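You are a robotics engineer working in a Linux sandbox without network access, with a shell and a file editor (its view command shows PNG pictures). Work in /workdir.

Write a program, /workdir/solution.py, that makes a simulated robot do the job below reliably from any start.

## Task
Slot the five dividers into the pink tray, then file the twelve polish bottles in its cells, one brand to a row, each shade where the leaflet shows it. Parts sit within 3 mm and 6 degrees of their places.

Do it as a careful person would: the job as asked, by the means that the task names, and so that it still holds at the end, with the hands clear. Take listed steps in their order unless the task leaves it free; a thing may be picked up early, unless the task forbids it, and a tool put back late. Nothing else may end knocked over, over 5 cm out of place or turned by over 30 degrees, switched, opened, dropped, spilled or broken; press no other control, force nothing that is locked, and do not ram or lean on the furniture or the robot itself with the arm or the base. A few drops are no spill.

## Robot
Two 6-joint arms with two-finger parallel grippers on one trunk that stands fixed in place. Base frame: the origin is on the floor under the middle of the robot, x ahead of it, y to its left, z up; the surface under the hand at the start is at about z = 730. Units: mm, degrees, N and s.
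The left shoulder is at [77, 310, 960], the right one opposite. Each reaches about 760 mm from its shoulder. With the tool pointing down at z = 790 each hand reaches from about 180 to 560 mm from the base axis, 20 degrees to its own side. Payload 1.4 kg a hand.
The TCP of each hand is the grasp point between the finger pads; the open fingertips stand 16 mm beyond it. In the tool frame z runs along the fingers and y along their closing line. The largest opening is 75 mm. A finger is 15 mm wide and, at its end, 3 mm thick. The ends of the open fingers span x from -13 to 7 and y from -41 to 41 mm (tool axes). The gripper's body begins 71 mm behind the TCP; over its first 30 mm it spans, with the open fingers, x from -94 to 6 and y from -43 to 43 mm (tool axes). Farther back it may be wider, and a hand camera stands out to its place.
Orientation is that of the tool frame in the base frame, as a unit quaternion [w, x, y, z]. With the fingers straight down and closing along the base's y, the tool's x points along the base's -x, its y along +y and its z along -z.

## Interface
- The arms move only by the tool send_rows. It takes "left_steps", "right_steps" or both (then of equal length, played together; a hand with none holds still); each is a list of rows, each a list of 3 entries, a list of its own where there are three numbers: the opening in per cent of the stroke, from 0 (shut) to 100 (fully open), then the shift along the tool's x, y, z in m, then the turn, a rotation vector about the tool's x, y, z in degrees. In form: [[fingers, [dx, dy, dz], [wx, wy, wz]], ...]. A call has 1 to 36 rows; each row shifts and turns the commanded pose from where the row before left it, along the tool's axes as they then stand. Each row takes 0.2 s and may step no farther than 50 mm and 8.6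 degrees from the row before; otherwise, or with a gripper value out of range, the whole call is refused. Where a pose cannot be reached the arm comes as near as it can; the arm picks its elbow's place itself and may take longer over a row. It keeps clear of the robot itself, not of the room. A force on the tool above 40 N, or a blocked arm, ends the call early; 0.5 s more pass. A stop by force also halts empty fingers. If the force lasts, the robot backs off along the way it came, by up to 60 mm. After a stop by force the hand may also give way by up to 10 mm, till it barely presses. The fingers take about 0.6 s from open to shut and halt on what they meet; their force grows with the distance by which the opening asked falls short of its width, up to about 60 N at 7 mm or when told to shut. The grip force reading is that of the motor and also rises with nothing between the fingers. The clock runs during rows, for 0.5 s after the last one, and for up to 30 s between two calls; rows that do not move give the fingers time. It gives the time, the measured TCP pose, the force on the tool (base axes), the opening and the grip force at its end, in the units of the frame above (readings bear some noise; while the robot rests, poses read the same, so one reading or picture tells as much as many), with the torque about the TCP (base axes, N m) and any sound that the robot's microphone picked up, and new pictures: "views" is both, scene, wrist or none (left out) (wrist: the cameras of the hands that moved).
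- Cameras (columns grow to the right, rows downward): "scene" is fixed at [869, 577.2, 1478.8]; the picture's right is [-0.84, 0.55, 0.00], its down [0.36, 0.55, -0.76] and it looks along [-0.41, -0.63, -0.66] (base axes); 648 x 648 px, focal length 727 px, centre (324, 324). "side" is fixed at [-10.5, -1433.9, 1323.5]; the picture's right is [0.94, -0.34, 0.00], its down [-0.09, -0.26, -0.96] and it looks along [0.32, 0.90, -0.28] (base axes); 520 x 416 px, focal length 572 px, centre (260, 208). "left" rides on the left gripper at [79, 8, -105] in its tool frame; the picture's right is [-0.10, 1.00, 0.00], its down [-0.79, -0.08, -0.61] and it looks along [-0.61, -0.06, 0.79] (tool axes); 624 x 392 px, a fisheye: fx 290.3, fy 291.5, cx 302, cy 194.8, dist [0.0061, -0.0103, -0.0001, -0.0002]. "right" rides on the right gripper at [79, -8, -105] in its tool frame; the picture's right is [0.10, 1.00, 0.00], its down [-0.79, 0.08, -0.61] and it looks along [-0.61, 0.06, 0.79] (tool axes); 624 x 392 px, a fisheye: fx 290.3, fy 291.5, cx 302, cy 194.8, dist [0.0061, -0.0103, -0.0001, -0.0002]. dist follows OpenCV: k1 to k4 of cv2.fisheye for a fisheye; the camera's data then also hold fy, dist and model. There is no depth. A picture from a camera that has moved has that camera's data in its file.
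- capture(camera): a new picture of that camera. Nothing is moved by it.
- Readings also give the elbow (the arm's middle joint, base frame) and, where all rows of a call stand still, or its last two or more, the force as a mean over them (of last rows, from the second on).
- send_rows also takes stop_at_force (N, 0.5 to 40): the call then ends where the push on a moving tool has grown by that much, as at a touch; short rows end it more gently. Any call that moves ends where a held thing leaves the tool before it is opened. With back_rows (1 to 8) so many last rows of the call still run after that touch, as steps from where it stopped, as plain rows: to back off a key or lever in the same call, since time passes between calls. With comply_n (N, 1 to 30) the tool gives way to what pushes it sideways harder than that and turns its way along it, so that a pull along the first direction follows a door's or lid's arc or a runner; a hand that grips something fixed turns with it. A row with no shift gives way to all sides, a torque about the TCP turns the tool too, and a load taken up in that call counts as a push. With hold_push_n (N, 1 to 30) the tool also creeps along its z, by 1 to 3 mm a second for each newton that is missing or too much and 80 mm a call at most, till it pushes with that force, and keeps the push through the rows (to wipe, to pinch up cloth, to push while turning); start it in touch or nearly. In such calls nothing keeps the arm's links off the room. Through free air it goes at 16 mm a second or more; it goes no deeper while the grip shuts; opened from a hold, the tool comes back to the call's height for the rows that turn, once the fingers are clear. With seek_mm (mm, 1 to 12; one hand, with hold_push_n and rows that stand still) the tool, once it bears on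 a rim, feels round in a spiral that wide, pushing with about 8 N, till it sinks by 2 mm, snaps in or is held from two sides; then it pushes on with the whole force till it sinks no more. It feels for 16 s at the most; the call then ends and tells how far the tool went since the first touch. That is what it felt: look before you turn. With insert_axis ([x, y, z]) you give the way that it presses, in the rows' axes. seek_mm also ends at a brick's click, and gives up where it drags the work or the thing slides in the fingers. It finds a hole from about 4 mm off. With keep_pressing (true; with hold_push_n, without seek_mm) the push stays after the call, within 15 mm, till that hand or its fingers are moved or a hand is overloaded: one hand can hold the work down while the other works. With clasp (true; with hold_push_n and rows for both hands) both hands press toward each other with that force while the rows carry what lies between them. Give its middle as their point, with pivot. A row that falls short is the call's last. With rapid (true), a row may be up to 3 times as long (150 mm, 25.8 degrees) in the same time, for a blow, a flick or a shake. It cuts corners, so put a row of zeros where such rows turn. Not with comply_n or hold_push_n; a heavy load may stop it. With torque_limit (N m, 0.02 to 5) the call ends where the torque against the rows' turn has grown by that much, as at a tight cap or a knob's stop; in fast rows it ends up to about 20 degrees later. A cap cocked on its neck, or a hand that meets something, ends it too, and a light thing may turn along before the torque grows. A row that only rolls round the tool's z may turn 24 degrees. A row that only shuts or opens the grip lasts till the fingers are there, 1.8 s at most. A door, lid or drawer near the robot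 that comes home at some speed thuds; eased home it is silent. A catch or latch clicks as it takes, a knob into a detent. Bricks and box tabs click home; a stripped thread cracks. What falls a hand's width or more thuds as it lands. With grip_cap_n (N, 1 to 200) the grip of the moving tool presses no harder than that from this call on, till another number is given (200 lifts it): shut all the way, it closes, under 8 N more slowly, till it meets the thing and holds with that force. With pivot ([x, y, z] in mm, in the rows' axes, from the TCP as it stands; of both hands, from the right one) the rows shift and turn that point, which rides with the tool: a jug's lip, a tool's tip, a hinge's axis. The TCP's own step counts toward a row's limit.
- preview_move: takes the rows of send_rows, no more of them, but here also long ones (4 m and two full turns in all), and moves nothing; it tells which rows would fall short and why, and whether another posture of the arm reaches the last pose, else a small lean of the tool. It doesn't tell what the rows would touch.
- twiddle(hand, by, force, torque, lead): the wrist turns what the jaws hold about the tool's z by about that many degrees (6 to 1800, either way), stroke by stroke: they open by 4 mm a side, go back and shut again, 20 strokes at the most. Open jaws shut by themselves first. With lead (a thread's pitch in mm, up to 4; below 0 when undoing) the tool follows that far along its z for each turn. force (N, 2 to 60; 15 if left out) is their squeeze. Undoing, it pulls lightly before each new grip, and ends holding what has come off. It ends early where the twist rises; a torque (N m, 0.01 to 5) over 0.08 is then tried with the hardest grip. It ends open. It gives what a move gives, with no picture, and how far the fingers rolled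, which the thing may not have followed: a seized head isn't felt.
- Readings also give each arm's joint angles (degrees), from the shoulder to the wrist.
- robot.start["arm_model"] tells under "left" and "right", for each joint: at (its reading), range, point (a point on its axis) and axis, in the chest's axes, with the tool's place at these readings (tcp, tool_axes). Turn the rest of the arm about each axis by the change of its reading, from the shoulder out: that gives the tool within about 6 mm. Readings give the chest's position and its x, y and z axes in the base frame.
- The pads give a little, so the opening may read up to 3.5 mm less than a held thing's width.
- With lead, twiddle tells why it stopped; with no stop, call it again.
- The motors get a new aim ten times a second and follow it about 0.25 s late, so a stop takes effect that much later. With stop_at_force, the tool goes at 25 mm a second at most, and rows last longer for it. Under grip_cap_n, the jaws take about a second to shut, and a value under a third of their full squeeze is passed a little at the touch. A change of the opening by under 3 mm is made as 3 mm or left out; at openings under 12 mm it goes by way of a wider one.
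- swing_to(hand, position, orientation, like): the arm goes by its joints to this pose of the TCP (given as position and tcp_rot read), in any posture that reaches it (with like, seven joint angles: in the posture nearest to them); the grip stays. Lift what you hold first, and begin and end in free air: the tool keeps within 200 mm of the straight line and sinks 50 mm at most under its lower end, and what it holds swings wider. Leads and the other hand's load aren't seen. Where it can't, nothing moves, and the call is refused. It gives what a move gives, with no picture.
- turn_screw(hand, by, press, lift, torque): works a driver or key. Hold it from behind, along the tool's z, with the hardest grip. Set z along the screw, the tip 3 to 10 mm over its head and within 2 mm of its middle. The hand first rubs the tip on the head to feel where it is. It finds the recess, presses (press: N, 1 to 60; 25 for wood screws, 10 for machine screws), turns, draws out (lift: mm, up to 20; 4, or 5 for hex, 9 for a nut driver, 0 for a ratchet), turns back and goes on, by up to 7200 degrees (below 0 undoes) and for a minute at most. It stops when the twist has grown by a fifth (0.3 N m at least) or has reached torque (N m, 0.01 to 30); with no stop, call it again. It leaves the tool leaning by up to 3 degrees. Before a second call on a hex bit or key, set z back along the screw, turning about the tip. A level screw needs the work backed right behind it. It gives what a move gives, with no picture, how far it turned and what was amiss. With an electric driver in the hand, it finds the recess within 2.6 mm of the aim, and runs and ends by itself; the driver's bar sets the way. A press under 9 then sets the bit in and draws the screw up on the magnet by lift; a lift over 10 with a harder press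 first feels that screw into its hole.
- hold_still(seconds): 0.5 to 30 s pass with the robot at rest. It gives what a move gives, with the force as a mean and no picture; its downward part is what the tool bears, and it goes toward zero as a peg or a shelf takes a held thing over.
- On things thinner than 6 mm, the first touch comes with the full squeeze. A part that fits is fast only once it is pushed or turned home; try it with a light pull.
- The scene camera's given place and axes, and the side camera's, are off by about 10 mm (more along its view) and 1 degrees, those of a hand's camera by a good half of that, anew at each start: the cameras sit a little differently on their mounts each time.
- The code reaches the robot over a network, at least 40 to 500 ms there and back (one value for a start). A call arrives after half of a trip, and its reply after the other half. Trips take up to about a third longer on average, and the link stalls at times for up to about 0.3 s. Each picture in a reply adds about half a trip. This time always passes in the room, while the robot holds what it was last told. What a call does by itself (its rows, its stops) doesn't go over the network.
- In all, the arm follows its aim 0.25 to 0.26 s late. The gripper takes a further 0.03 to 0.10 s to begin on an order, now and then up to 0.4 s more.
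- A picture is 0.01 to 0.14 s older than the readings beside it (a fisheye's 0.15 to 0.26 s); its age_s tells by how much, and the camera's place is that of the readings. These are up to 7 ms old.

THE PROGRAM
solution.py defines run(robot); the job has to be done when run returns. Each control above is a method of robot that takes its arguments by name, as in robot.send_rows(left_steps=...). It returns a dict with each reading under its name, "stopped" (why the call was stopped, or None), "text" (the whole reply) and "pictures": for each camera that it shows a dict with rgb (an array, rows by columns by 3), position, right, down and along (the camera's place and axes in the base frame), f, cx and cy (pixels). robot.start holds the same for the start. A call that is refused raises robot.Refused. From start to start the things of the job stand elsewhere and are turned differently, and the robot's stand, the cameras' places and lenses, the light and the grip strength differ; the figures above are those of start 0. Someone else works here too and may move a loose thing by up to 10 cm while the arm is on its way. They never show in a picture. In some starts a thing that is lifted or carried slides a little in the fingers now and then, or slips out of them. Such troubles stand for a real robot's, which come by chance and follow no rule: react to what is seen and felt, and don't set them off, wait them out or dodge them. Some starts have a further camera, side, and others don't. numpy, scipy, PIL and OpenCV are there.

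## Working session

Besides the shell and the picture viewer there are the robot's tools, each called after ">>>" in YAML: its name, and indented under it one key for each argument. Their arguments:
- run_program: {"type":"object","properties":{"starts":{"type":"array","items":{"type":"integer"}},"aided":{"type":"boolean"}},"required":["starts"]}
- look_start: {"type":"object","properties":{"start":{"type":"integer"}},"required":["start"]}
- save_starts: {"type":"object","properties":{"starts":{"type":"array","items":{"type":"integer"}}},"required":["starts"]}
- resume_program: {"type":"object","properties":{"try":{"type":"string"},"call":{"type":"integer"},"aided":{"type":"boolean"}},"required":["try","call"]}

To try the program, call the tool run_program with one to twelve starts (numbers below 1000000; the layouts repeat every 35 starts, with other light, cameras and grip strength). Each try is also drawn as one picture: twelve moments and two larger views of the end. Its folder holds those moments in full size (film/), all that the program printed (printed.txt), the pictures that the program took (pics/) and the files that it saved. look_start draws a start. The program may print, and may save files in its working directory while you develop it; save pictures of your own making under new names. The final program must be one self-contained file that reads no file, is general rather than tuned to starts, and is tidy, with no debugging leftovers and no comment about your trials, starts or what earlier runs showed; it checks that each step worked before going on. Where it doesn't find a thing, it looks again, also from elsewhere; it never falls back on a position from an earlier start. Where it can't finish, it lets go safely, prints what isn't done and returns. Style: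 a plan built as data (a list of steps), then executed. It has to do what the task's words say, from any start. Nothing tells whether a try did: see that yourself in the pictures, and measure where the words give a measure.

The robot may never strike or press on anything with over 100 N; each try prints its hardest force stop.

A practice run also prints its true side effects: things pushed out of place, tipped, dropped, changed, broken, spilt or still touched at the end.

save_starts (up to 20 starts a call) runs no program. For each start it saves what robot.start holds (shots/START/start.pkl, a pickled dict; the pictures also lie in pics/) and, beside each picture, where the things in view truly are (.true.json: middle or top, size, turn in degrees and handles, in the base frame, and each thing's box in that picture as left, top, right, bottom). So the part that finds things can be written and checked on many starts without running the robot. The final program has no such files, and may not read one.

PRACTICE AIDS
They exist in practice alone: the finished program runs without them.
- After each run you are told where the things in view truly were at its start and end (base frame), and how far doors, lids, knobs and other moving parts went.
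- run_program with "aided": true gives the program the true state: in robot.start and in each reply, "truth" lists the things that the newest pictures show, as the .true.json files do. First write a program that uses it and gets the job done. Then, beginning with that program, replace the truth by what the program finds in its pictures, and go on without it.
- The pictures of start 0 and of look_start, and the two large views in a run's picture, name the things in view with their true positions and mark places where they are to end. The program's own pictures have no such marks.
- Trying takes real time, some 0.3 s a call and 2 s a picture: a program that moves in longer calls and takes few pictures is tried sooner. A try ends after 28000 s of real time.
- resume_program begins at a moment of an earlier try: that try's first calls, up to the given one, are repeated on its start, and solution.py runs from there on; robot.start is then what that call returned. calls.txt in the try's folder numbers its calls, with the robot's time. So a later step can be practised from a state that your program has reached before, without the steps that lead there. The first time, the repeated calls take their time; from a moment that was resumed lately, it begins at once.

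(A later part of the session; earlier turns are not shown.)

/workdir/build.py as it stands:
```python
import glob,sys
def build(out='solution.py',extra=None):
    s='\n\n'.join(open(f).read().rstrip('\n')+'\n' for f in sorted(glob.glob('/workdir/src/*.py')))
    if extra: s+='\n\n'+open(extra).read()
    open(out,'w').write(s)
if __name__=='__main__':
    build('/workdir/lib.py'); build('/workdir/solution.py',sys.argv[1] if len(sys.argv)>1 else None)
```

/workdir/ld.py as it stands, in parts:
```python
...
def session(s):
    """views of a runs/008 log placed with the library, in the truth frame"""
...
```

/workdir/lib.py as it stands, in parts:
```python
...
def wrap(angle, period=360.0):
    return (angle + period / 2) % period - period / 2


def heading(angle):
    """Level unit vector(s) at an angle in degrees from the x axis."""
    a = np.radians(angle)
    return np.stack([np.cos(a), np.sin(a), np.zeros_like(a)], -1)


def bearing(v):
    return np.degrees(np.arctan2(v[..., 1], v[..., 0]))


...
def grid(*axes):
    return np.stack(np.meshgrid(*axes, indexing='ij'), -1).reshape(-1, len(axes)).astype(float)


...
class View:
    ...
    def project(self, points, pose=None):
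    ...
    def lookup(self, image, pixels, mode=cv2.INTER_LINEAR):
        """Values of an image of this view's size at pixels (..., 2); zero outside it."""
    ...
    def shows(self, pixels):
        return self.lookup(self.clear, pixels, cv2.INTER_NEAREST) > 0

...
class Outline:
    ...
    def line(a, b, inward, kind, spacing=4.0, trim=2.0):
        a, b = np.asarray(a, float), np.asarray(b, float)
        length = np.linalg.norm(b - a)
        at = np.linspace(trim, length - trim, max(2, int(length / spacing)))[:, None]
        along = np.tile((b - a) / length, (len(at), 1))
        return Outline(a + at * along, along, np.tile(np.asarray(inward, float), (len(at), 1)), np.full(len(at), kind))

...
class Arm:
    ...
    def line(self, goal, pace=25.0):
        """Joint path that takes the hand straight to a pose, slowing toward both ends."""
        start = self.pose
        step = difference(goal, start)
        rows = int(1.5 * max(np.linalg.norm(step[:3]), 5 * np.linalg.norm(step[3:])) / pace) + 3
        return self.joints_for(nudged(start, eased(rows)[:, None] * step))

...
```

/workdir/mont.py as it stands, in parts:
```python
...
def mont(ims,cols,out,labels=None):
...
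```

```bash
cd /workdir && cat src/f_table.py src/g_solids.py src/h_things.py src/i_divider.py src/m_space.py
```

```text
# ------------------------------------------------------ looking at the table

TABLE_MIDDLE = shift([450, 0, BOARD_TOP])
WOOD_COLOUR, MAT_COLOUR = np.array([200.0, 174, 132]), np.array([100.0, 132, 128])


def find_rectangle(view, votes, around, span, half):
    """Pose of the rectangle, near a pose and at its height, whose pixels have more votes than its surroundings."""
    cell, band = 4.0, 20.0
    steps = np.arange(-span, span + 1, cell)
    points = grid(steps, steps, [0])
    sizes = [tuple(2 * np.round((half[::-1] + margin) / cell).astype(int) + 1) for margin in (0, band)]
    inner, outer = (np.prod(size) for size in sizes)
    votes = np.float32(votes * view.clear)
    best = (-np.inf, around)
    for yaw in np.arange(-30, 31, 3):
        plane = around @ turn(2, yaw)
        flat = view.lookup(votes, view.project(apply(plane, points))).reshape(len(steps), -1)
        within, widened = (cv2.boxFilter(flat, -1, size, normalize=False, borderType=cv2.BORDER_CONSTANT) for size in sizes)
        score = (within / inner - (widened - within) / (outer - inner)).ravel()
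        if score.max() > best[0]:
            best = (score.max(), plane @ shift(points[score.argmax()]))
    return best[1]


def box_distance(points, pose, half):
    """Signed distance from a box, or in the plane from a rectangle where half has two entries."""
    over = np.abs((points - pose[:3, 3]) @ pose[:3, :len(half)]) - half
    return np.linalg.norm(np.maximum(over, 0), axis=-1) + np.minimum(over.max(-1), 0)


class Table:
    """Where the board and the tray are. Every picture is placed by their edges."""
    TRAY_DOUBT = loose(3, 3, 1.5)

    def __init__(self, robot):
        self.robot = robot
        self.board = self.tray = None

    def capture(self, camera):
        return View(self.robot.capture(camera=camera)['pictures'][camera])

    def locate(self, view):
        """Search a picture for the board and the tray; tells whether the board was found."""
        red = tints(view.rgb)[0]
        self.board = find_rectangle(view, np.clip(red - np.median(red), -0.25, 0.15), TABLE_MIDDLE, 600, BOARD_HALF)
        self.tray = self.board
        self.balance(view)
        self.board = self.find_board(view)
        self.tray = self.find_tray(view)
        self.place(view, view.pose, np.diag([20.0, 20, 10, 2, 2, 2]) ** 2, self.tray)
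        return view.match['board'].share > 0.6

    def find_board(self, view):
        colours = view.rgb * view.gain
        return find_rectangle(view, 1.0 * is_wood(colours) - is_mat(colours), self.board, 440, BOARD_HALF)

    def find_tray(self, view):
        rise = shift(TRAY_HEIGHT / 2 * Z)
        return find_rectangle(view, is_pink(view.rgb * view.gain), self.board @ rise, 320, TRAY_HALF + 3) @ inverse(rise)

    def balance(self, view):
        """Set a picture's gains so that board and mat have their usual colours."""
        points = apply(self.board, grid(np.arange(-190, 191, 10), np.arange(-320, 321, 10), [0]))
        outside = box_distance(points, self.board, BOARD_HALF)
        pixels = view.project(points)
        usable = view.shows(pixels) & (box_distance(points, self.tray, TRAY_HALF) > 30)
        colours = view.lookup(view.rgb, pixels)
        red = tints(colours)[0]
        wood = usable & (outside < -10)
        if wood.sum() < 20:
            return
        mat = usable & (outside > 10) & (red < np.median(red[wood]) - 0.25)
        gains, weights = [], []
        for part, usual in ((wood, WOOD_COLOUR), (mat, MAT_COLOUR)):
            if part.sum() >= 20:
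                middle = np.median(colours[part], 0)
                gains.append(np.log(usual / (middle + 1)))
                weights.append(min(part.sum(), 200) * np.where(middle < 240, 1, 0.1))
        view.gain = np.float32(np.exp(np.average(gains, 0, weights)))

    def place(self, view, guess, doubt, tray=None):
        """Set a view's pose, starting from a guess, and the tray's where the view shows it well."""
        tray, tray_doubt = (self.tray, self.TRAY_DOUBT) if tray is None else (tray, self.TRAY_DOUBT / 9)
        spread = np.sqrt(np.diag(doubt))
        widest = np.clip(4 * spread[:3].max() + 15 * spread[3:].max(), 16, 40)
        view.pose = guess
        x, gained, view.match = fit_view(view, self.board, tray, block_diag(np.linalg.inv(doubt), tray_doubt),
                                         np.r_[np.geomspace(widest, 2, 7), 2])
        view.pose = nudged(guess, x[:6])
        shared = gained[:6, 6:]
        view.information = gained[:6, :6] - shared @ np.linalg.solve(gained[6:, 6:] + tray_doubt, shared.T)
        view.has_tray = view.match['tray'].found > 40 and view.match['tray'].share > 0.45
        if view.has_tray:
            self.tray = slid(tray, x[6:])

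    def place_by_hand(self, view, arm, q):
        """Place a picture that an arm took at these joint angles, and teach the arm where its hand was."""
        tool = arm.pose_at(q)
        guess = view.pose = tool @ arm.mount
        hide_hand(view, tool, arm.width)
        self.balance(view)
        to_eye = lever(view.eye - tool[:3, 3])
        doubt = to_eye @ (4 * arm.errors.doubt(q) + np.diag([1, 1, 1, 0.2, 0.2, 0.2]) ** 2) @ to_eye.T
        if not arm.errors.records:
            guess = self.board @ inverse(self.find_board(view)) @ guess
            doubt = np.diag([20.0, 20, 15, 3, 3, 3]) ** 2
        self.place(view, guess, doubt)
        self.balance(view)
        if not view.has_tray and view.match['board'].share > 0.4:
            self.place(view, guess, doubt, self.find_tray(view))
        view.tool = view.pose @ inverse(arm.mount)
        view.placed = view.match['board'].share > (0.2 if view.has_tray else 0.45)
        if view.placed:
            noise = np.linalg.inv(to_eye.T @ view.information @ to_eye + 1e-4 * np.eye(6))
            arm.errors.learn(q, difference(view.tool, forward(arm.side, q)), 2 * noise + np.diag([0.25] * 3 + [0.05] * 3) ** 2)
        return view

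    def look(self, arm):
        return self.place_by_hand(self.capture(arm.name), arm, arm.link)
# ------------------------------------------------------------------ solids


@dataclass
class Solid:
    """A box whose upright edges are rounded; with the full radius it is a cylinder."""
    pose: np.ndarray
    half: np.ndarray
    radius: float = 0.0

    @staticmethod
    def upright(half, bottom, top, radius=0.0, at=(0, 0)):
        return Solid(shift([*at, (bottom + top) / 2]), np.array([*half, (top - bottom) / 2]), radius)

    def placed(self, T):
        return Solid(T @ self.pose, self.half, self.radius)

    def distance(self, points):
        over = np.abs((points - self.pose[:3, 3]) @ self.pose[:3, :3]) - self.half
        a, b, high = over[..., 0] + self.radius, over[..., 1] + self.radius, over[..., 2]
        wide = np.hypot(np.maximum(a, 0), np.maximum(b, 0)) + np.minimum(np.maximum(a, b), 0) - self.radius
        return np.hypot(np.maximum(wide, 0), np.maximum(high, 0)) + np.minimum(np.maximum(wide, high), 0)

    def balls(self):
        """Balls along the box's long directions that nearly fill it."""
        radius = max(self.half.min(), 4.0)
        spans = np.maximum(self.half - 0.75 * radius, 0) * (self.half > 1.2 * radius)
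        centres = grid(*(np.linspace(-s, s, int(np.ceil(s / radius)) + 1) for s in spans))
        return carried(self.pose, np.c_[centres, np.full(len(centres), radius)])


def clearance(balls, solids, enough=60.0):
    """For each set of balls (n, m, 4), its least distance from the solids."""
    least = np.full(balls.shape[0], enough)
    low, high = (balls[..., :3] - balls[..., 3:]).min((0, 1)), (balls[..., :3] + balls[..., 3:]).max((0, 1))
    for solid in solids:
        centre, span = solid.pose[:3, 3], np.abs(solid.pose[:3, :3]) @ solid.half + enough
        if np.all((centre + span > low) & (centre - span < high)):
            least = np.minimum(least, (solid.distance(balls[..., :3]) - balls[..., 3]).min(1))
    return least


def tray_solids(tray):
    walls = [Solid.upright(np.where(out[:2], TRAY_WALL / 2, TRAY_HALF), 0, TRAY_HEIGHT, 0, out[:2] * (TRAY_HALF - TRAY_WALL / 2))
             for out in FACES]
    return [wall.placed(tray) for wall in walls]
# ------------------------------------------------------------------ things

STANDING = (6, 6, 0.05, 0.02, 0.02, 6)


@dataclass(eq=False)
class Thing:
    """A divider or a bottle. Its frame has its origin under its middle and z up through it."""
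    name: str
    shape: object
    pose: np.ndarray = None
    place: np.ndarray = None

    @property
    def solids(self):
        return [solid.placed(self.pose) for solid in self.shape.solids]


def refine(shape, pose, views, deviations, reaches):
    """Fit a shape's pose to its edges in the views; deviations tell how far it may be off in its own frame.

    Returns the pose and how well it matches."""
    x = np.zeros(6)
    for reach in reaches:
        guess = pose @ nudged(np.eye(4), x)
        matches = [(view, *shape.match_edges(view, guess, reach * view.scale_at(guess[:3, 3]))) for view in views]

        def residuals(x):
            moved = pose @ nudged(np.eye(4), x)
            return np.concatenate([((view.project(apply(moved, points)) - pixels) * normals).sum(1)
                                   for view, points, pixels, normals, _ in matches])

        x, _, left = solve(residuals, x, loose(deviations), max(0.5, reach / 3), noise=max(1.0, reach / 2), rounds=3)
    return pose @ nudged(np.eye(4), x), Match((np.abs(left) < 1.2).sum(), sum(match[-1] for match in matches))
# ---------------------------------------------------------------- dividers

PITCH = 41.0


class Divider:
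    """A white plate that stands on its edge, its length along its x."""
    HEIGHT, THICKNESS, NOTCH = 26.0, 2.0, 6.0
    turns, width, opening, squeeze = (0, 180), THICKNESS, 14.0, 200

    def __init__(self, length, notches=()):
        self.length = length
        self.solids = [Solid.upright((length / 2, self.THICKNESS / 2), 0, self.HEIGHT)]
        ends = np.sort(np.r_[-length / 2, length / 2, [x + side * self.NOTCH / 2 for x in notches for side in (-1, 1)]])
        top = ends[:, None] * X + self.HEIGHT * Z
        self.outline = Outline.join([Outline.line(a, b, Y, 'ridge', 2.5) for a, b in zip(top[::2], top[1::2])]
                                    + [Outline.line(p - 0.4 * Y, p + 0.4 * Y, (-1) ** k * X, 'end', 0.25, 0.1)
                                       for k, p in enumerate(top)])

    def grips(self):
        """Tool poses on the top edge from which the hand's camera sees the near end, and their costs."""
        from_end, azimuth, tilt = grid([58, 50, 42, 34], [0, 180], np.arange(-20, 46, 5)).T
        pads = (from_end - self.length / 2)[:, None] * heading(azimuth) + (self.HEIGHT - 7) * Z
        return hand_pose(pads, azimuth, tilt) @ shift(-9 * Z), (58 - from_end) / 8 + np.abs(tilt - 5) / 15

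    def match_edges(self, view, pose, reach):
        lines = Profiles(view, self.outline.placed(pose), max(reach, 2))
        white = lines.colours.min(-1)
        nearest = max(view.scale_at(point) for point in apply(pose, self.outline.points[::8]))
        half = int(np.clip(round(0.9 * self.THICKNESS * nearest), 2, 6))
        rising = lines.at(white, 2 - half) - lines.at(white, -2 - half)
        falling = lines.at(white, half - 2) - lines.at(white, half + 2)
        ridge = np.sqrt(np.maximum(rising, 0) * np.maximum(falling, 0))
        pale = lines.at(white > 0.75 * lines.colours.max(-1), 0)
        score = np.where((self.outline.kinds == 'ridge')[:, None], ridge * pale, lines.rise(white))
        found, pixels = lines.best(score, 12)
        return self.outline.points[found], pixels[found], lines.normals[found], view.shows(lines.pixels).sum()


LONG, SHORT = Divider(160.0, (-PITCH, 0, PITCH)), Divider(119.0)


def find_dividers(views, board, shapes):
    """Poses of standing dividers of these shapes, from the white ridges that the views agree on."""
    steps = np.arange(-330.0, 331)
    plane = board @ shift(Divider.HEIGHT * Z)
    points = grid(steps, steps, [0])
    total, weight = np.zeros((2, len(steps), len(steps)), np.float32)
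    for view in views:
        ridges = cv2.morphologyEx((view.rgb * view.gain).min(-1), cv2.MORPH_TOPHAT, np.ones((7, 7), np.uint8))
        pixels = view.project(apply(plane, points)).reshape(len(steps), -1, 2)
        total += view.shows(pixels) * np.minimum(view.lookup(ridges, pixels), 50)
        weight += view.shows(pixels)
    evidence = total / (weight + 0.3) * (box_distance(points, np.eye(4), BOARD_HALF) < -3).reshape(weight.shape)
    found = []
    for shape in shapes:
        best, length = (15, None), int(shape.length)
        for yaw in np.arange(0, 180, 2.0):
            rotation = cv2.getRotationMatrix2D((330, 330), -yaw, 1)
            turned = cv2.blur(cv2.warpAffine(evidence, rotation, evidence.shape), (2, 1))
            on, longer = (cv2.blur(turned, (1, n)) for n in (length, length + 30))
            beyond = (longer * (length + 30) - on * length) / 30
            score = on - beyond / 2 - np.maximum(np.roll(on, 7, 1), np.roll(on, -7, 1))
            if score.max() > best[0]:
                best = (score.max(), plane @ turn(2, yaw) @ shift(points[score.argmax()] - shape.HEIGHT * Z))
        found.append(best[1])
        if best[1] is not None:
            evidence.ravel()[box_distance(apply(plane, points), best[1], np.array([length / 2, 0])) < 6] = 0
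    return found
# ---------------------------------------------------------------- planning

SAFE_LOW, SAFE_HIGH = JOINT_LOW + [3, 3, 22, 3, 3, 3], JOINT_HIGH - 3
HOVER = 36.0
TRAVEL_ROOM = 14.0


def strain(q):
    """Cost of joint angles near their limits, infinite beyond them."""
    slack = np.minimum(q - SAFE_LOW, SAFE_HIGH - q)
    cost = (np.exp(-np.maximum(slack, 0) / [6, 6, 16, 6, 6, 6]) * [2, 2, 4, 2, 2, 2]).sum(-1)
    return np.where(slack.min(-1) < 0, np.inf, cost)


def raised(T, height):
    return shift(height * Z) @ T


def room(arm, q, width, solids, load=()):
    """Least distance from the solids of an arm at joint angles q (n, 6), with balls that it carries."""
    frames, tool = links(arm.side, q), arm.pose_at(q)
    correction = tool @ inverse(frames[-1])
    balls = [carried(correction @ frames[k], balls) for k, balls in LINK_BALLS.items()]
    balls.append(carried(tool, np.vstack([hand_balls(arm.side, width), *load])))
    return clearance(np.concatenate(balls, 1), solids)


def route(arm, goal, width, solids, load=()):
    """Joint angles to pass through on a free way to the goal, or None."""
    ends = np.array([arm.link, goal])
    end_points, end_room = forward(arm.side, ends)[:, :3, 3], room(arm, ends, width, solids, load)
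    free = {}

    def is_free(a, b):
        key = (a.tobytes(), b.tobytes())
        if key not in free:
            q = np.linspace(a, b, int(np.abs(b - a).max() / 1.5) + 2)
            apart = np.linalg.norm(forward(arm.side, q)[:, None, :3, 3] - end_points, axis=-1)
            needed = np.minimum((end_room - 2 + 0.1 * apart).min(1), TRAVEL_ROOM)
            free[key] = all((room(arm, q[k::3], width, solids, load) >= needed[k::3]).all() for k in range(min(3, len(q))))
        return free[key]

    def detours(q):
        pose = forward(arm.side, q)
        inward = -heading(bearing(pose[:3, 3] - shoulder(arm.side)))
        up, back = grid([0, 25, 55, 90, 140], [0, 25, 60, 120]).T[:, 1:, None]
        joints = backward(arm.side, shift(up * Z + back * inward) @ pose)
        return [q, *joints[np.isfinite(strain(joints))]]

    ways = [(ends[0], a, b, ends[1]) for a in detours(ends[0]) for b in detours(ends[1])]
    lengths = np.linalg.norm(np.diff(forward(arm.side, np.array(ways))[..., :3, 3], axis=1), axis=-1).sum(1)
    for k in np.argsort(lengths):
        start, a, b, end = ways[k]
        if is_free(start, a) and is_free(b, end) and is_free(a, b):
            return [q for before, q in zip(ways[k], ways[k][1:]) if np.any(q != before)]
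    return None


@dataclass
class Move:
    """How a thing gets somewhere: by which arm, with the tool where in its frame, and to which pose."""
    arm: Arm
    grip: np.ndarray
    target: np.ndarray
    cost: float


def station_costs(arm, tools, width, solids, wanted):
    """Cost of working at each tool pose and of hovering over it; only the wanted ones are examined."""
    q = arm.joints_for(np.stack([tools, raised(tools, HOVER)]))
    cost = np.where(wanted, strain(q).mean(0), np.inf)
    for batch in np.array_split(np.flatnonzero(np.isfinite(cost)), 1 + np.isfinite(cost).sum() // 200):
        if len(batch):
            least = np.minimum(*(room(arm, level[batch], width, solids) for level in q))
            cost[batch] += np.where(least < 1.5, np.inf, 8 * np.exp(-least / 4))
    return cost


def choose_move(arms, thing, targets, solids):
    """The easiest way to carry a thing to one of the targets, or None."""
    grips, grip_costs = thing.shape.grips()
    moves = []
    for arm in arms:
        picks = grip_costs + station_costs(arm, thing.pose @ grips, thing.shape.opening, solids, True)
        for target in targets:
            costs = picks + station_costs(arm, target @ grips, thing.shape.opening, solids, np.isfinite(picks))
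            moves.append(Move(arm, grips[costs.argmin()], target, costs.min()))
    best = min(moves, key=lambda move: move.cost)
    return best if np.isfinite(best.cost) else None
```

```bash
cd /workdir && cat x_div.py x_fric.py ld.py rec.py dbg.py tr.py mont.py; ls; ls runs
```

```text
import sys;sys.path.insert(0,'/workdir')
from rec import Rec
np.set_printoptions(precision=1,suppress=True,linewidth=200)
def run(robot):
    robot=Rec(robot);F=open('log.txt','w')
    def log(*a): print(robot.n,*a,file=F,flush=True)
    tb=Table(robot);arms=[Arm(robot,h) for h in SIDES];tb.locate(View(robot.start['pictures']['scene']))
    V=[]
    park={a:backward(a.side,hand_pose([260,-420*a.side,960],0)) for a in arms}
    for a in arms:
        raw=[]
        for p,az,t in(([-150,-230*a.side,240],15*a.side,10),([-100,-120*a.side,190],35*a.side,5),([-190,-60*a.side,170],80*a.side,5)):
            a.follow(a.swing([backward(a.side,hand_pose(apply(tb.board,np.array(p,float)),az,t))]));raw.append((tb.capture(a.name),a.link))
        a.mount=fit_mount([v for v,q in raw],a.mount)
        for v,q in raw: V.append(tb.place_by_hand(v,a,q));log('survey',v.placed,v.match,difference(v.tool,forward(a.side,q)))
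        a.follow(a.swing([park[a]]))
    shapes=[LONG]*2+[SHORT]*3
    D=[Thing('d',s,p) for s,p in zip(shapes,find_dividers(V,tb.board,shapes))]
    for d in D: d.pose=refine(d.shape,d.pose,V,STANDING,(5,3,2))[0]
    o=np.array(min(t['centre'] for t in robot.start['truth'] if t['name']=='long divider'))
    off=tb.board[:3,3]-[o[0]+125,o[1]-85,736]
    fixed=[Solid(shift([500,0,630]),np.array([600,900,100.])),Solid(tb.board@shift(-5*Z),np.r_[BOARD_HALF,5])]+[Solid.upright((18,18),730,822,18,np.array(t['centre'][:2])+off[:2]) for t in robot.start['truth'] if 'bottle' in t['name']]
    slots=[flat_pose(x,0,3,90) for x in(20.5,-20.5)]+[flat_pose(0,y,3,0) for y in(0,41,-41)]
    def look(a,tag):
        p=a.pose;v=tb.look(a);log(tag,'jump',difference(v.tool,p),'%.2f %.2f'%(v.match['board'].share,v.match['tray'].share),'tray',difference(tb.tray,tb.board)[[0,1,5]],'F',np.array(a.last[a.name+'_wrist_force']));return v
    Arm.last=None
    rd=Arm.read
    def read(s,r): rd(s,r);s.last=r
    Arm.read=read
    prev=None
    for d,slot in zip(D,slots):
        S=fixed+tray_solids(tb.tray)+[s for e in D if e is not d for s in e.solids]
        m=choose_move(arms,d,[tb.tray@slot@turn(2,k) for k in(0,180)],S)
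        if m is None: print('no move');continue
        a=m.arm;slot=inverse(tb.tray)@m.target
        if prev not in(None,a): prev.follow(prev.swing(route(prev,park[prev],14,S)))
        prev=a
        log('MOVE',a.name,m.cost,m.grip[:3,3],m.grip[:3,2],a.joints_for(m.target@m.grip))
        def rel(T,G): return difference(inverse(G)@T,np.eye(4))
        goal=raised(d.pose@m.grip,HOVER)
        a.follow(a.swing(route(a,a.joints_for(goal),14,S+d.solids)),14);log('hover err',rel(a.pose,goal))
        v=look(a,'hover');p,mt=refine(d.shape,d.pose,[v],STANDING,(4,2,1));log('refined',rel(p,d.pose),mt);d.pose=p
        a.follow(a.line(d.pose@m.grip,8));log('grasp err',rel(a.pose,d.pose@m.grip))
        v=look(a,'grasp');log('grasp err seen',rel(v.tool,d.pose@m.grip))
        a.send([a.q]*4,0);log('width',a.width,a.last[a.name+'_finger_force'])
        v=look(a,'closed');p,mt=refine(d.shape,d.pose,[v],(2,2,.05,.02,.02,1),(3,1.5,1));log('after closing',rel(p,d.pose),mt);hold=inverse(v.tool)@p;log('hold',rel(hold,inverse(m.grip)))
        def inhand(tag):
            nonlocal hold
            v=look(a,tag);p,mt=refine(d.shape,v.tool@hold,[v],(3,1.5,.05,.02,.02,1),(3,1.5,1));h=inverse(v.tool)@p;log('  in hand change',rel(h,hold),mt);hold=h;return p
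        a.follow(a.line(raised(a.pose,HOVER),8));inhand('lifted')
        load=[carried(hold,s.balls()) for s in d.shape.solids]
        aim=lambda h:raised(tb.tray@slot,h)@inverse(hold)
        a.follow(a.swing(route(a,a.joints_for(aim(46)),2,S,load)));p=inhand('over');log('  ERR',rel(p,raised(tb.tray@slot,46)))
        for k in range(4):
            a.follow(a.line(aim(29),3));log('  read err',rel(a.pose@hold,raised(tb.tray@slot,29)));p=inhand('near');e=rel(p,raised(tb.tray@slot,29));log('  ERR',e)
            if abs(e[0])<.7 and abs(e[1])+abs(np.radians(e[5]))*d.shape.length/2<1.1 or k==3: break
            a.follow(a.line(aim(44),8))
        for h in(19,-2):
            a.follow(a.line(aim(h),3));p=inhand('down');log('  ERR',h,rel(p,tb.tray@slot))
        a.send([a.q]*3,14);a.follow(a.line(raised(a.pose,HOVER),8))
        v=look(a,'after');d.pose,mt=refine(d.shape,tb.tray@slot,[v],(3,3,3,.1,2,2),(4,2,1));log('RESULT',rel(d.pose,tb.tray@slot),mt)
        print(a.name,k,e,rel(p,tb.tray@slot))
    a.follow(a.swing(route(a,park[a],14,S)))
import sys,pickle;sys.path.insert(0,'/workdir')
from scipy.spatial.transform import Rotation as Rot
np.set_printoptions(precision=2,suppress=True,linewidth=200)
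def sync(robot,a,T):
    r=robot.swing_to(hand=a.name,position=T[:3,3].tolist(),orientation=np.roll(Rot.from_matrix(T[:3,:3]).as_quat(),1).tolist());a.read(r);a.told=T;a.link=a.q.copy()
def run(robot):
    FRICTION_LAG[:]=[0.27,0.95,0.4,0.5,0.53,0.42]
    b=Arm(robot,'left');sync(robot,b,hand_pose([260,420,960],0))
    a=Arm(robot,'right');sync(robot,a,hand_pose([300,-300,960],0));L=[];e=np.eye(6)
    rng=np.random.default_rng(int(abs(a.q[0]*1000)))
    send=a.send;W=[0]
    def wsend(c,o=None,**k):
        c=np.array(c);n=len(c);c[:-1,5]+=W[0]*(-1.)**np.arange(n-1);a.lastc=c[-1];return send(c,o,**k)
    a.send=wsend
    for it in range(12):
        while 1:
            p=np.array([rng.uniform(330,560),rng.uniform(-150,100),870]);T=hand_pose(p,rng.uniform(-10,100),rng.uniform(0,30))
            if np.isfinite(strain(backward(1,np.array([T,raised(T,30)])))).all(): break
        for name,pace,w in(('eased',3,0),('eased w',3,.5),('flat',5,0),('flat w',5,.5),('eased W',3,1.),('slow w',1.5,.5)):
            W[0]=0;a.follow(a.swing([backward(1,nudged(raised(T,25),np.r_[rng.normal(0,2,3),rng.normal(0,.3,3)]))]));W[0]=w
            for h in(0,-10):
                G=raised(T,h);l0=a.link.copy()
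                if 'flat' in name:
                    s=a.pose;d=difference(G,s);n=int(np.linalg.norm(d[:3])/pace)+1;path=a.joints_for(nudged(s,(np.arange(1,n+1)/n)[:,None]*d))
                else: path=a.line(G,pace)
                a.follow(path);u=heading(a.q[0]);d=difference(a.pose,G)
                L.append(dict(name=name,h=h,q=a.q,l0=l0,goal=path[-1],link=a.link,cmd=a.lastc,err=np.r_[d[:3]@u,d[:3]@np.cross(Z,u),d[2],d[5]]))
    pickle.dump(L,open('log.pkl','wb'))
import pickle
from lib import *
class R:
    def __init__(s,start): s.start=start
def session(s):
    """views of a runs/008 log placed with the library, in the truth frame"""
    D=pickle.load(open(f'runs/008_start{s}/log.pkl','rb'));P=pickle.load(open('poses.pkl','rb'))[s]
    o=np.array(min(t['centre'] for t in D['truth'] if t['name']=='long divider'))
    tb=Table(None);tb.board=shift([o[0]+125,o[1]-85,BOARD_TOP]);tb.tray=tb.board@shift([60,0,0]);V=[]
    mounts={}
    for h in SIDES:
        E=[e for e in D['log'] if e['h']==h and e['r'][h+'_width']>74][:6]
        q=np.array(E[0]['r'][h+'_joint angles'])[[0,1,3,4,5,6]]
        mounts[h]=fit_mount([View(e['r']['pictures'][h]) for e in E],inverse(forward(SIDES[h],q))@View(E[0]['r']['pictures'][h]).pose)
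    for e,p in zip(D['log'],P):
        h=e['h'];v=View(e['r']['pictures'][h]);v.pose=p['P'];v.tool=v.pose@inverse(mounts[h]);hide_hand(v,v.tool,e['r'][h+'_width']);tb.balance(v);v.tag=e['tag'];v.h=h;V.append(v)
    return tb,V,D['truth']
import pickle,cv2,numpy as np
class Rec:
    """records every call; pictures as png-coded bytes"""
    def __init__(s,robot):
        s.r=robot;s.start=robot.start;s.Refused=robot.Refused;s.f=open('calls.pkl','wb');s.n=0;s.put('start',{},s.start)
    def put(s,name,kw,r):
        r=dict(r);r['pictures']={k:dict(p,rgb=cv2.imencode('.png',p['rgb'])[1]) for k,p in (r.get('pictures') or {}).items()}
        pickle.dump((name,kw,r),s.f);s.f.flush();s.last=r
    def __getattr__(s,name):
        def call(**kw):
            r=getattr(s.r,name)(**kw);s.n+=1;s.put(name,kw,r)
            if r.get('stopped') or 'out of reach' in r['text']: print('CALL',s.n,r.get('stopped'),r['text'][-200:] if not r.get('stopped') else '')
            return r
        return call
def calls(path):
    f=open(path,'rb')
    while True:
        try: name,kw,r=pickle.load(f)
        except EOFError: return
        for p in r['pictures'].values(): p['rgb']=cv2.imdecode(p['rgb'],1)
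        yield name,kw,r
import cv2,numpy as np
from mont import mont
def canvas(v,k=2): return cv2.resize(np.ascontiguousarray(v.rgb[...,::-1]),None,fx=k,fy=k,interpolation=cv2.INTER_CUBIC)
def dots(im,px,col,k=2,r=1):
    for p in np.asarray(px).reshape(-1,2):
        if np.all(np.abs(p)<3000): cv2.circle(im,tuple(np.round(((p+.5)*k-.5)*16).astype(int).tolist()),int(r*16),col,-1,cv2.LINE_AA,4)
    return im
import json,glob,numpy as np
def truth(i):
    T=[]
    for f in sorted(glob.glob(f'shots/{i}/pics/*.true.json')):
        for t in json.load(open(f))['things']:
            if not any(u['name']==t['name'] and np.allclose(u.get('centre',u.get('top')),t.get('centre',t.get('top')),atol=1.5) for u in T): T.append(t)
    return T
import cv2,sys,numpy as np
def mont(ims,cols,out,labels=None):
    h=max(i.shape[0] for i in ims); w=max(i.shape[1] for i in ims)
    rows=(len(ims)+cols-1)//cols
    M=np.zeros((rows*h,cols*w,3),np.uint8)
    for k,i in enumerate(ims):
        i=i.copy()
        if i.ndim==2: i=cv2.cvtColor(i,cv2.COLOR_GRAY2BGR)
        if labels: cv2.putText(i,str(labels[k]),(3,14),0,0.5,(0,255,255),1,cv2.LINE_AA)
        M[(k//cols)*h:(k//cols)*h+i.shape[0],(k%cols)*w:(k%cols)*w+i.shape[1]]=i
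    cv2.imwrite(out,M)
__pycache__
ba.py
ba0.pkl
build.py
dbg.py
ik.py
ja.py
kin.py
ld.py
lib.py
mont.py
pics
plot.py
poses.pkl
rec.py
runs
shots
solution.py
src
start0
t1.py
t10.py
t11.py
t12.py
t13.py
t14.py
t15.py
t16.py
t17.py
t18.py
t19.py
t2.py
t20.py
t21.py
t22.py
t23.py
t24.py
t25.py
t26.py
t3.py
t4.py
t5.py
t6.py
t7.py
t8.py
t9.py
t_col.py
top.py
tr.py
v
x_collect.py
x_div.py
x_fric.py
xlib.py
003_start4
004_start0
005_start2
006_start15
007_start15
007_start26
008_start101
008_start102
008_start105
008_start109
008_start110
008_start111
008_start117
008_start124
009_start0
009_start2
009_start24
009_start4
010_start2
010_start24
010_start4
011_start24
011_start4
012_start4
013_start4
014_start24
014_start4
015_start24
015_start4
015_start7
```

View /workdir/start0/pics/000_scene.png

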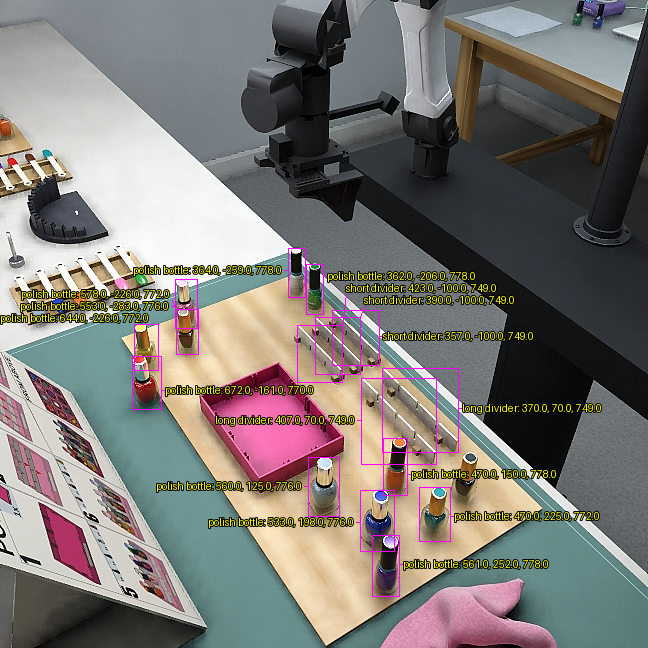

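```bash
cd /workdir && python3 build.py && cat > t30.py <<'E'
from ld import *
from mont import mont
import sys
s=int(sys.argv[1])
tb,V,T=session(s)
for t in T: print(t)
print([(i,v.tag,v.h) for i,v in enumerate(V)])
B=[v for v in V if v.tag=='bottle'][:8]
mont([v.rgb[...,::-1] for v in B],2,'v/b.png')
E
python3 t30.py 105; cat x_collect.py
```

```text
{'name': 'long divider', 'centre': [370.0, 70.0, 749.0], 'size': [160.0, 2.0, 26.0], 'yaw': -90.0, 'tilt': 0, 'foot_top_z': [736.0, 762.0]}
{'name': 'long divider', 'centre': [407.0, 70.0, 749.0], 'size': [160.0, 2.0, 26.0], 'yaw': -90.0, 'tilt': 0, 'foot_top_z': [736.0, 762.0]}
{'name': 'short divider', 'centre': [357.0, -100.0, 749.0], 'size': [119.0, 2.0, 26.0], 'yaw': -90.0, 'tilt': 0, 'foot_top_z': [736.0, 762.0]}
{'name': 'short divider', 'centre': [390.0, -100.0, 749.0], 'size': [119.0, 2.0, 26.0], 'yaw': -90.0, 'tilt': 0, 'foot_top_z': [736.0, 762.0]}
{'name': 'short divider', 'centre': [423.0, -100.0, 749.0], 'size': [119.0, 2.0, 26.0], 'yaw': -90.0, 'tilt': 0, 'foot_top_z': [736.0, 762.0]}
{'name': 'polish bottle', 'centre': [672.0, -161.0, 770.0], 'size': [33.0, 31.0, 80.0], 'yaw': 2.0, 'tilt': 0, 'foot_top_z': [730.0, 810.0]}
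{'name': 'polish bottle', 'centre': [560.0, 125.0, 776.0], 'size': [33.0, 31.0, 80.0], 'yaw': -5.0, 'tilt': 0, 'foot_top_z': [736.0, 816.0]}
{'name': 'polish bottle', 'centre': [553.0, -283.0, 776.0], 'size': [33.0, 31.0, 80.0], 'yaw': -115.0, 'tilt': 0, 'foot_top_z': [736.0, 816.0]}
{'name': 'polish bottle', 'centre': [533.0, 198.0, 776.0], 'size': [33.0, 31.0, 80.0], 'yaw': 99.0, 'tilt': 0, 'foot_top_z': [736.0, 816.0]}
{'name': 'polish bottle', 'centre': [470.0, 150.0, 778.0], 'size': [29.0, 29.0, 84.0], 'yaw': -104.0, 'tilt': 0, 'foot_top_z': [736.0, 820.0]}
{'name': 'polish bottle', 'centre': [364.0, -259.0, 778.0], 'size': [29.0, 29.0, 84.0], 'yaw': 21.0, 'tilt': 0, 'foot_top_z': [736.0, 820.0]}
{'name': 'polish bottle', 'centre': [561.0, 252.0, 778.0], 'size': [29.0, 29.0, 84.0], 'yaw': -1.0, 'tilt': 0, 'foot_top_z': [736.0, 820.0]}
{'name': 'polish bottle', 'centre': [362.0, -206.0, 778.0], 'size': [29.0, 29.0, 84.0], 'yaw': 114.0, 'tilt': 0, 'foot_top_z': [736.0, 820.0]}
{'name': 'polish bottle', 'centre': [644.0, -226.0, 772.0], 'size': [26.0, 26.0, 72.0], 'yaw': -128.0, 'tilt': 0, 'foot_top_z': [736.0, 808.0]}
{'name': 'polish bottle', 'centre': [470.0, 225.0, 772.0], 'size': [26.0, 26.0, 72.0], 'yaw': -83.0, 'tilt': 0, 'foot_top_z': [736.0, 808.0]}
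{'name': 'polish bottle', 'centre': [578.0, -226.0, 772.0], 'size': [26.0, 26.0, 72.0], 'yaw': -130.0, 'tilt': 0, 'foot_top_z': [736.0, 808.0]}
[(0, 'park', 'left'), (1, 'park', 'right'), (2, 'survey', 'left'), (3, 'survey', 'left'), (4, 'tray', 'left'), (5, 'tray', 'left'), (6, 'tray', 'left'), (7, 'div', 'left'), (8, 'bottle', 'left'), (9, 'bottle', 'left'), (10, 'bottle', 'left'), (11, 'bottle', 'left'), (12, 'bottle', 'left'), (13, 'bottle', 'left'), (14, 'bottle', 'left'), (15, 'bottle', 'left'), (16, 'bottle', 'left'), (17, 'bottle', 'left'), (18, 'survey', 'right'), (19, 'survey', 'right'), (20, 'tray', 'right'), (21, 'tray', 'right'), (22, 'tray', 'right'), (23, 'div', 'right'), (24, 'bottle', 'right'), (25, 'bottle', 'right'), (26, 'bottle', 'right'), (27, 'bottle', 'right'), (28, 'bottle', 'right'), (29, 'bottle', 'right'), (30, 'bottle', 'right'), (31, 'bottle', 'right'), (32, 'bottle', 'right'), (33, 'bottle', 'right'), (34, 'bottle', 'right'), (35, 'bottle', 'right')]
import pickle,sys
from scipy.spatial.transform import Rotation as Rot
def run(robot):
    st=robot.start;LOG=[]
    rp=lambda r,h:shift(r[h+'_position'])@np.block([[Rot.from_quat(np.roll(r[h+'_tcp_rot'],-1)).as_matrix(),np.zeros((3,1))],[np.zeros((1,3)),np.ones((1,1))]])
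    cmd={h:rp(st,h) for h in SIDES}
    seen=[]
    def note(r):
        for t in r.get('truth') or []:
            if not any(np.allclose(t['centre'],u['centre'],atol=3) for u in seen): seen.append(t)
    print(type(st['truth']),str(st['truth'])[:300])
    note(st)
    def go(h,T,g=100,look=True,tag=''):
        s=SIDES[h];q0=backward(s,cmd[h]);q1=backward(s,T);d=difference(T,cmd[h])
        n=int(max(1,np.linalg.norm(d[:3])/35+1,np.abs(q1-q0).max()/5+1));rows=[]
        path=[forward(s,q0+(q1-q0)*k/n) for k in range(1,n+1)]
        if min(p[2,3] for p in path)<min(T[2,3],cmd[h][2,3])-8 : print('dips')
        for P in path+[T]*2:
            d=difference(P,cmd[h]);R=cmd[h][:3,:3];rows.append([g,list(R.T@d[:3]/1000),list(R.T@d[3:])]);cmd[h]=P
        while rows:
            r=robot.send_rows(**{h+'_steps':rows[:36]},views='wrist' if look and len(rows)<=36 else 'none');rows=rows[36:]
            if r['stopped'] or 'reach' in r['text']: print(r['text'][-400:])
        if look: note(r);LOG.append(dict(h=h,tag=tag,qc=q1,q0=q0,r={k:v for k,v in r.items() if k not in('text','truth')}))
    def ok(h,T):
        q=backward(SIDES[h],T);return np.all((q>JOINT_LOW+[0,0,22,3,3,3])&(q<JOINT_HIGH-3))
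    def best(h,p,daz,t0=0):
        az=bearing(np.array(p)-shoulder(SIDES[h]))+daz
        for t in range(t0,46,5):
            if ok(h,hand_pose(p,az,t)): return hand_pose(p,az,t),t
        return None,99
    park={h:hand_pose([280,-400*SIDES[h],1000],0) for h in SIDES}
    for h in SIDES: go(h,park[h],tag='park')
    o=np.array(min((t['centre'] for t in seen if t['name']=='long divider')));tray=o+[185,-70,0];tray[2]=0
    rng=np.random.default_rng(int(o[0]+o[1]+seen[-1]['centre'][0]))
    for h,s in SIDES.items():
        go(h,best(h,tray+[-110,-170*s,950],0)[0],tag='survey')
        go(h,best(h,tray+[20,-190*s,940],0,5)[0],tag='survey',g=50)
        for k,(dz,daz,g) in enumerate([(900,0,0),(870,-25,20),(870,35,100)]):
            T,t=best(h,tray+[rng.uniform(-40,20),rng.uniform(-40,40),dz],daz,int(rng.integers(0,3))*10)
            if T is not None: go(h,T,g,tag='tray')
        T=hand_pose(tray+[-150,-70*s,870],90*s,10)
        if ok(h,T): go(h,T,tag='div')
        B=[t for t in seen if 'bottle' in t['name'] and (t['centre'][1]<tray[1])==(s>0)]
        B.sort(key=lambda t:t['centre'][0])
        for b in B:
            for daz in(rng.uniform(-35,-5),rng.uniform(5,35)):
                p=np.array(b['centre']);p[2]=856
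                for back in(0,20,40,60,80,100):
                    pp=p-back*heading(bearing(p-shoulder(s)));pp[0]=min(pp[0],o[0]+320)
                    T,t=best(h,pp,daz,int(rng.integers(0,3))*10)
                    if t<=30: break
                if t<=30: go(h,T,tag='bottle')
        go(h,shift([0,0,60])@cmd[h] if ok(h,shift([0,0,60])@cmd[h]) else cmd[h],look=False)
        go(h,park[h],look=False)
    pickle.dump(dict(log=LOG,truth=seen),open('log.pkl','wb'))
```

View /workdir/v/b.png

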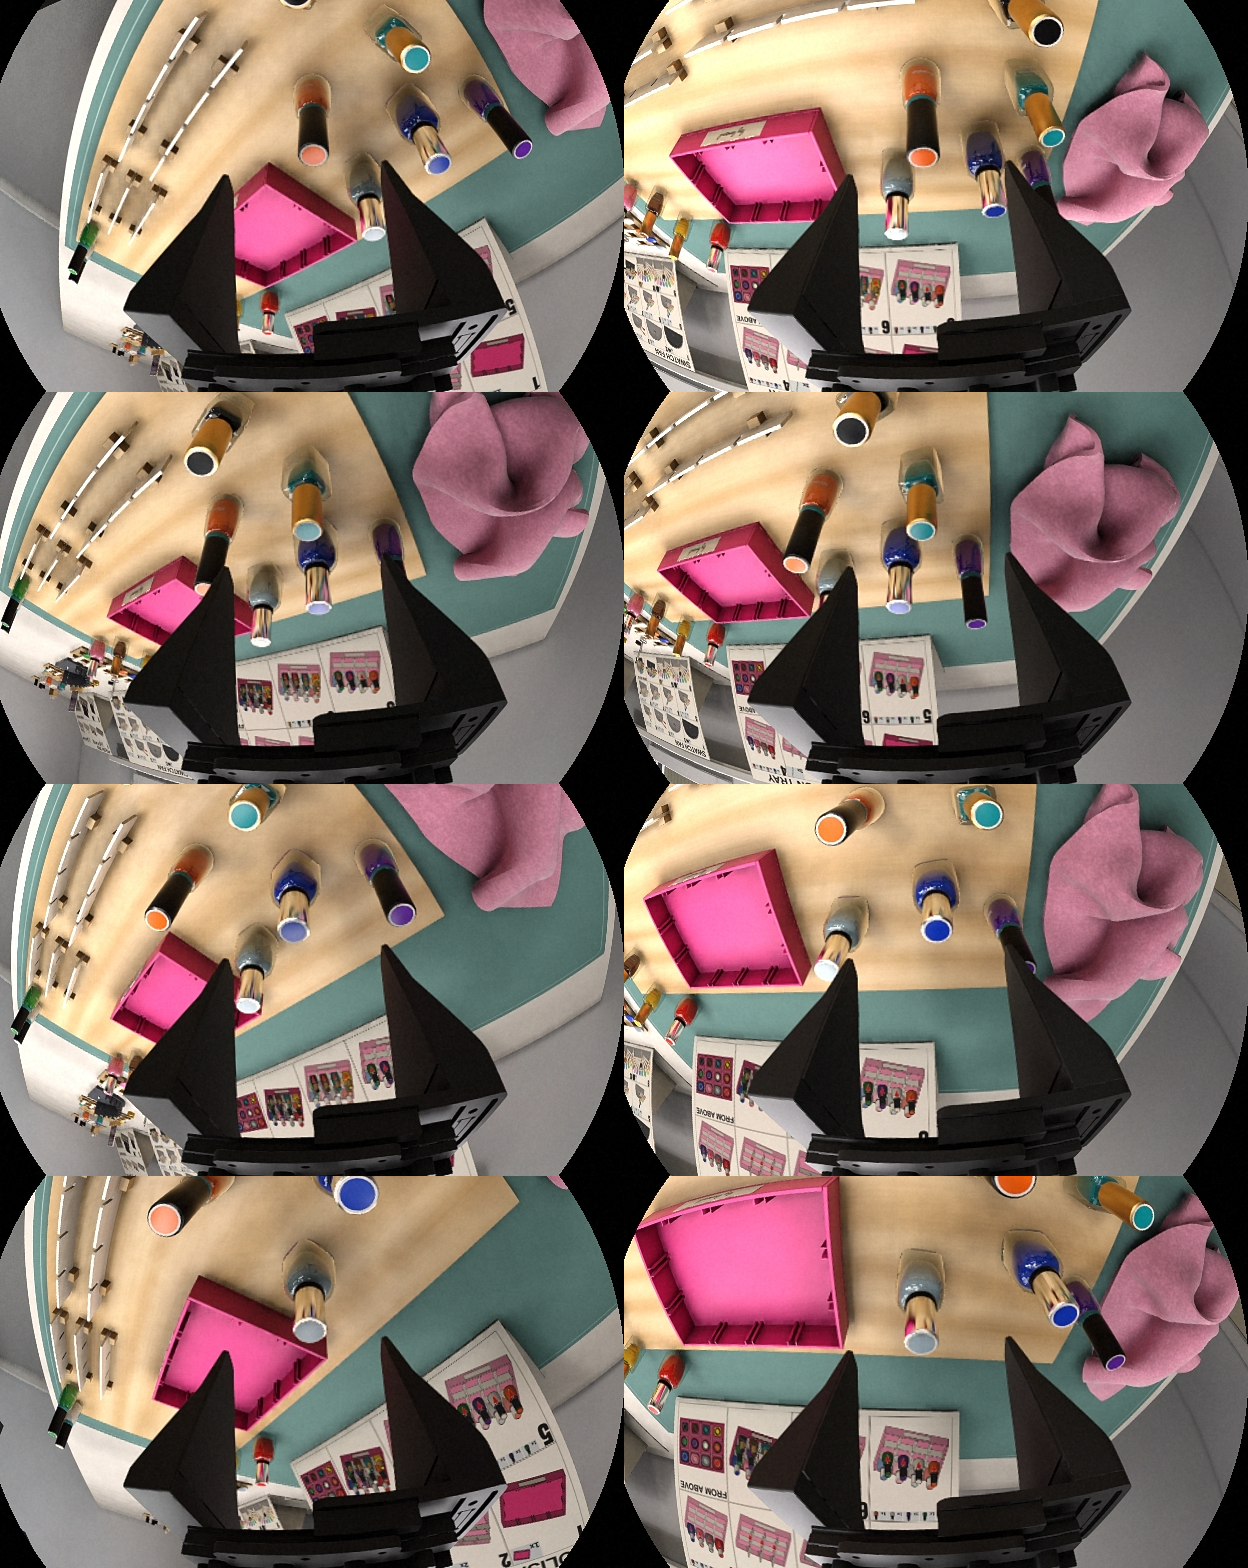

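```bash
cd /workdir && cat > t31.py <<'E'
from ld import *
from mont import mont
import sys
size=float(sys.argv[1])
C=[]
for s in (101,102,105,110,111,124):
    tb,V,T=session(s)
    for t in T:
        if 'bottle' not in t['name'] or t['size'][2]!=size or t['tilt']>2: continue
        b=np.array(t['centre']);b[2]=t['foot_top_z'][0]
        for v in V:
            d=v.eye-(b+40*Z);el=np.degrees(np.arctan2(d[2],np.hypot(*d[:2])))
            px=v.project(b+grid([-15,15],[-15,15],[0,85]))
            if v.shows(px).all(): C.append((np.linalg.norm(d)/np.cos(np.radians(el))**1.5,v,b,t,el))
C.sort(key=lambda c:c[0]);ims=[];lab=[]
k=4
for _,v,b,t,el in C[:18]:
    az=bearing(v.eye-b);r=heading(az+90)
    zz,uu=np.mgrid[105:-30:-1/k,-26:26:1/k]
    P=b+uu[...,None]*r+zz[...,None]*Z
    im=np.clip(v.lookup(v.rgb,v.project(P),cv2.INTER_CUBIC)*v.gain,0,255).astype(np.uint8)[...,::-1].copy()
    for z in range(0,100,10): cv2.line(im,(0,(105-z)*k),(12,(105-z)*k),(0,0,255));
    for u in range(-20,21,5): cv2.line(im,((26+u)*k,im.shape[0]-10),((26+u)*k,im.shape[0]),(0,0,255))
    ims.append(im);lab.append('el%d yaw%d'%(el,wrap(az-t['yaw'])))
mont(ims,9,'v/b.png',lab)
E
python3 t31.py 80; cp v/b.png v/b80.png; python3 t31.py 84; cp v/b.png v/b84.png; python3 t31.py 72; cp v/b.png v/b72.png
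```

```text
(no output)
```

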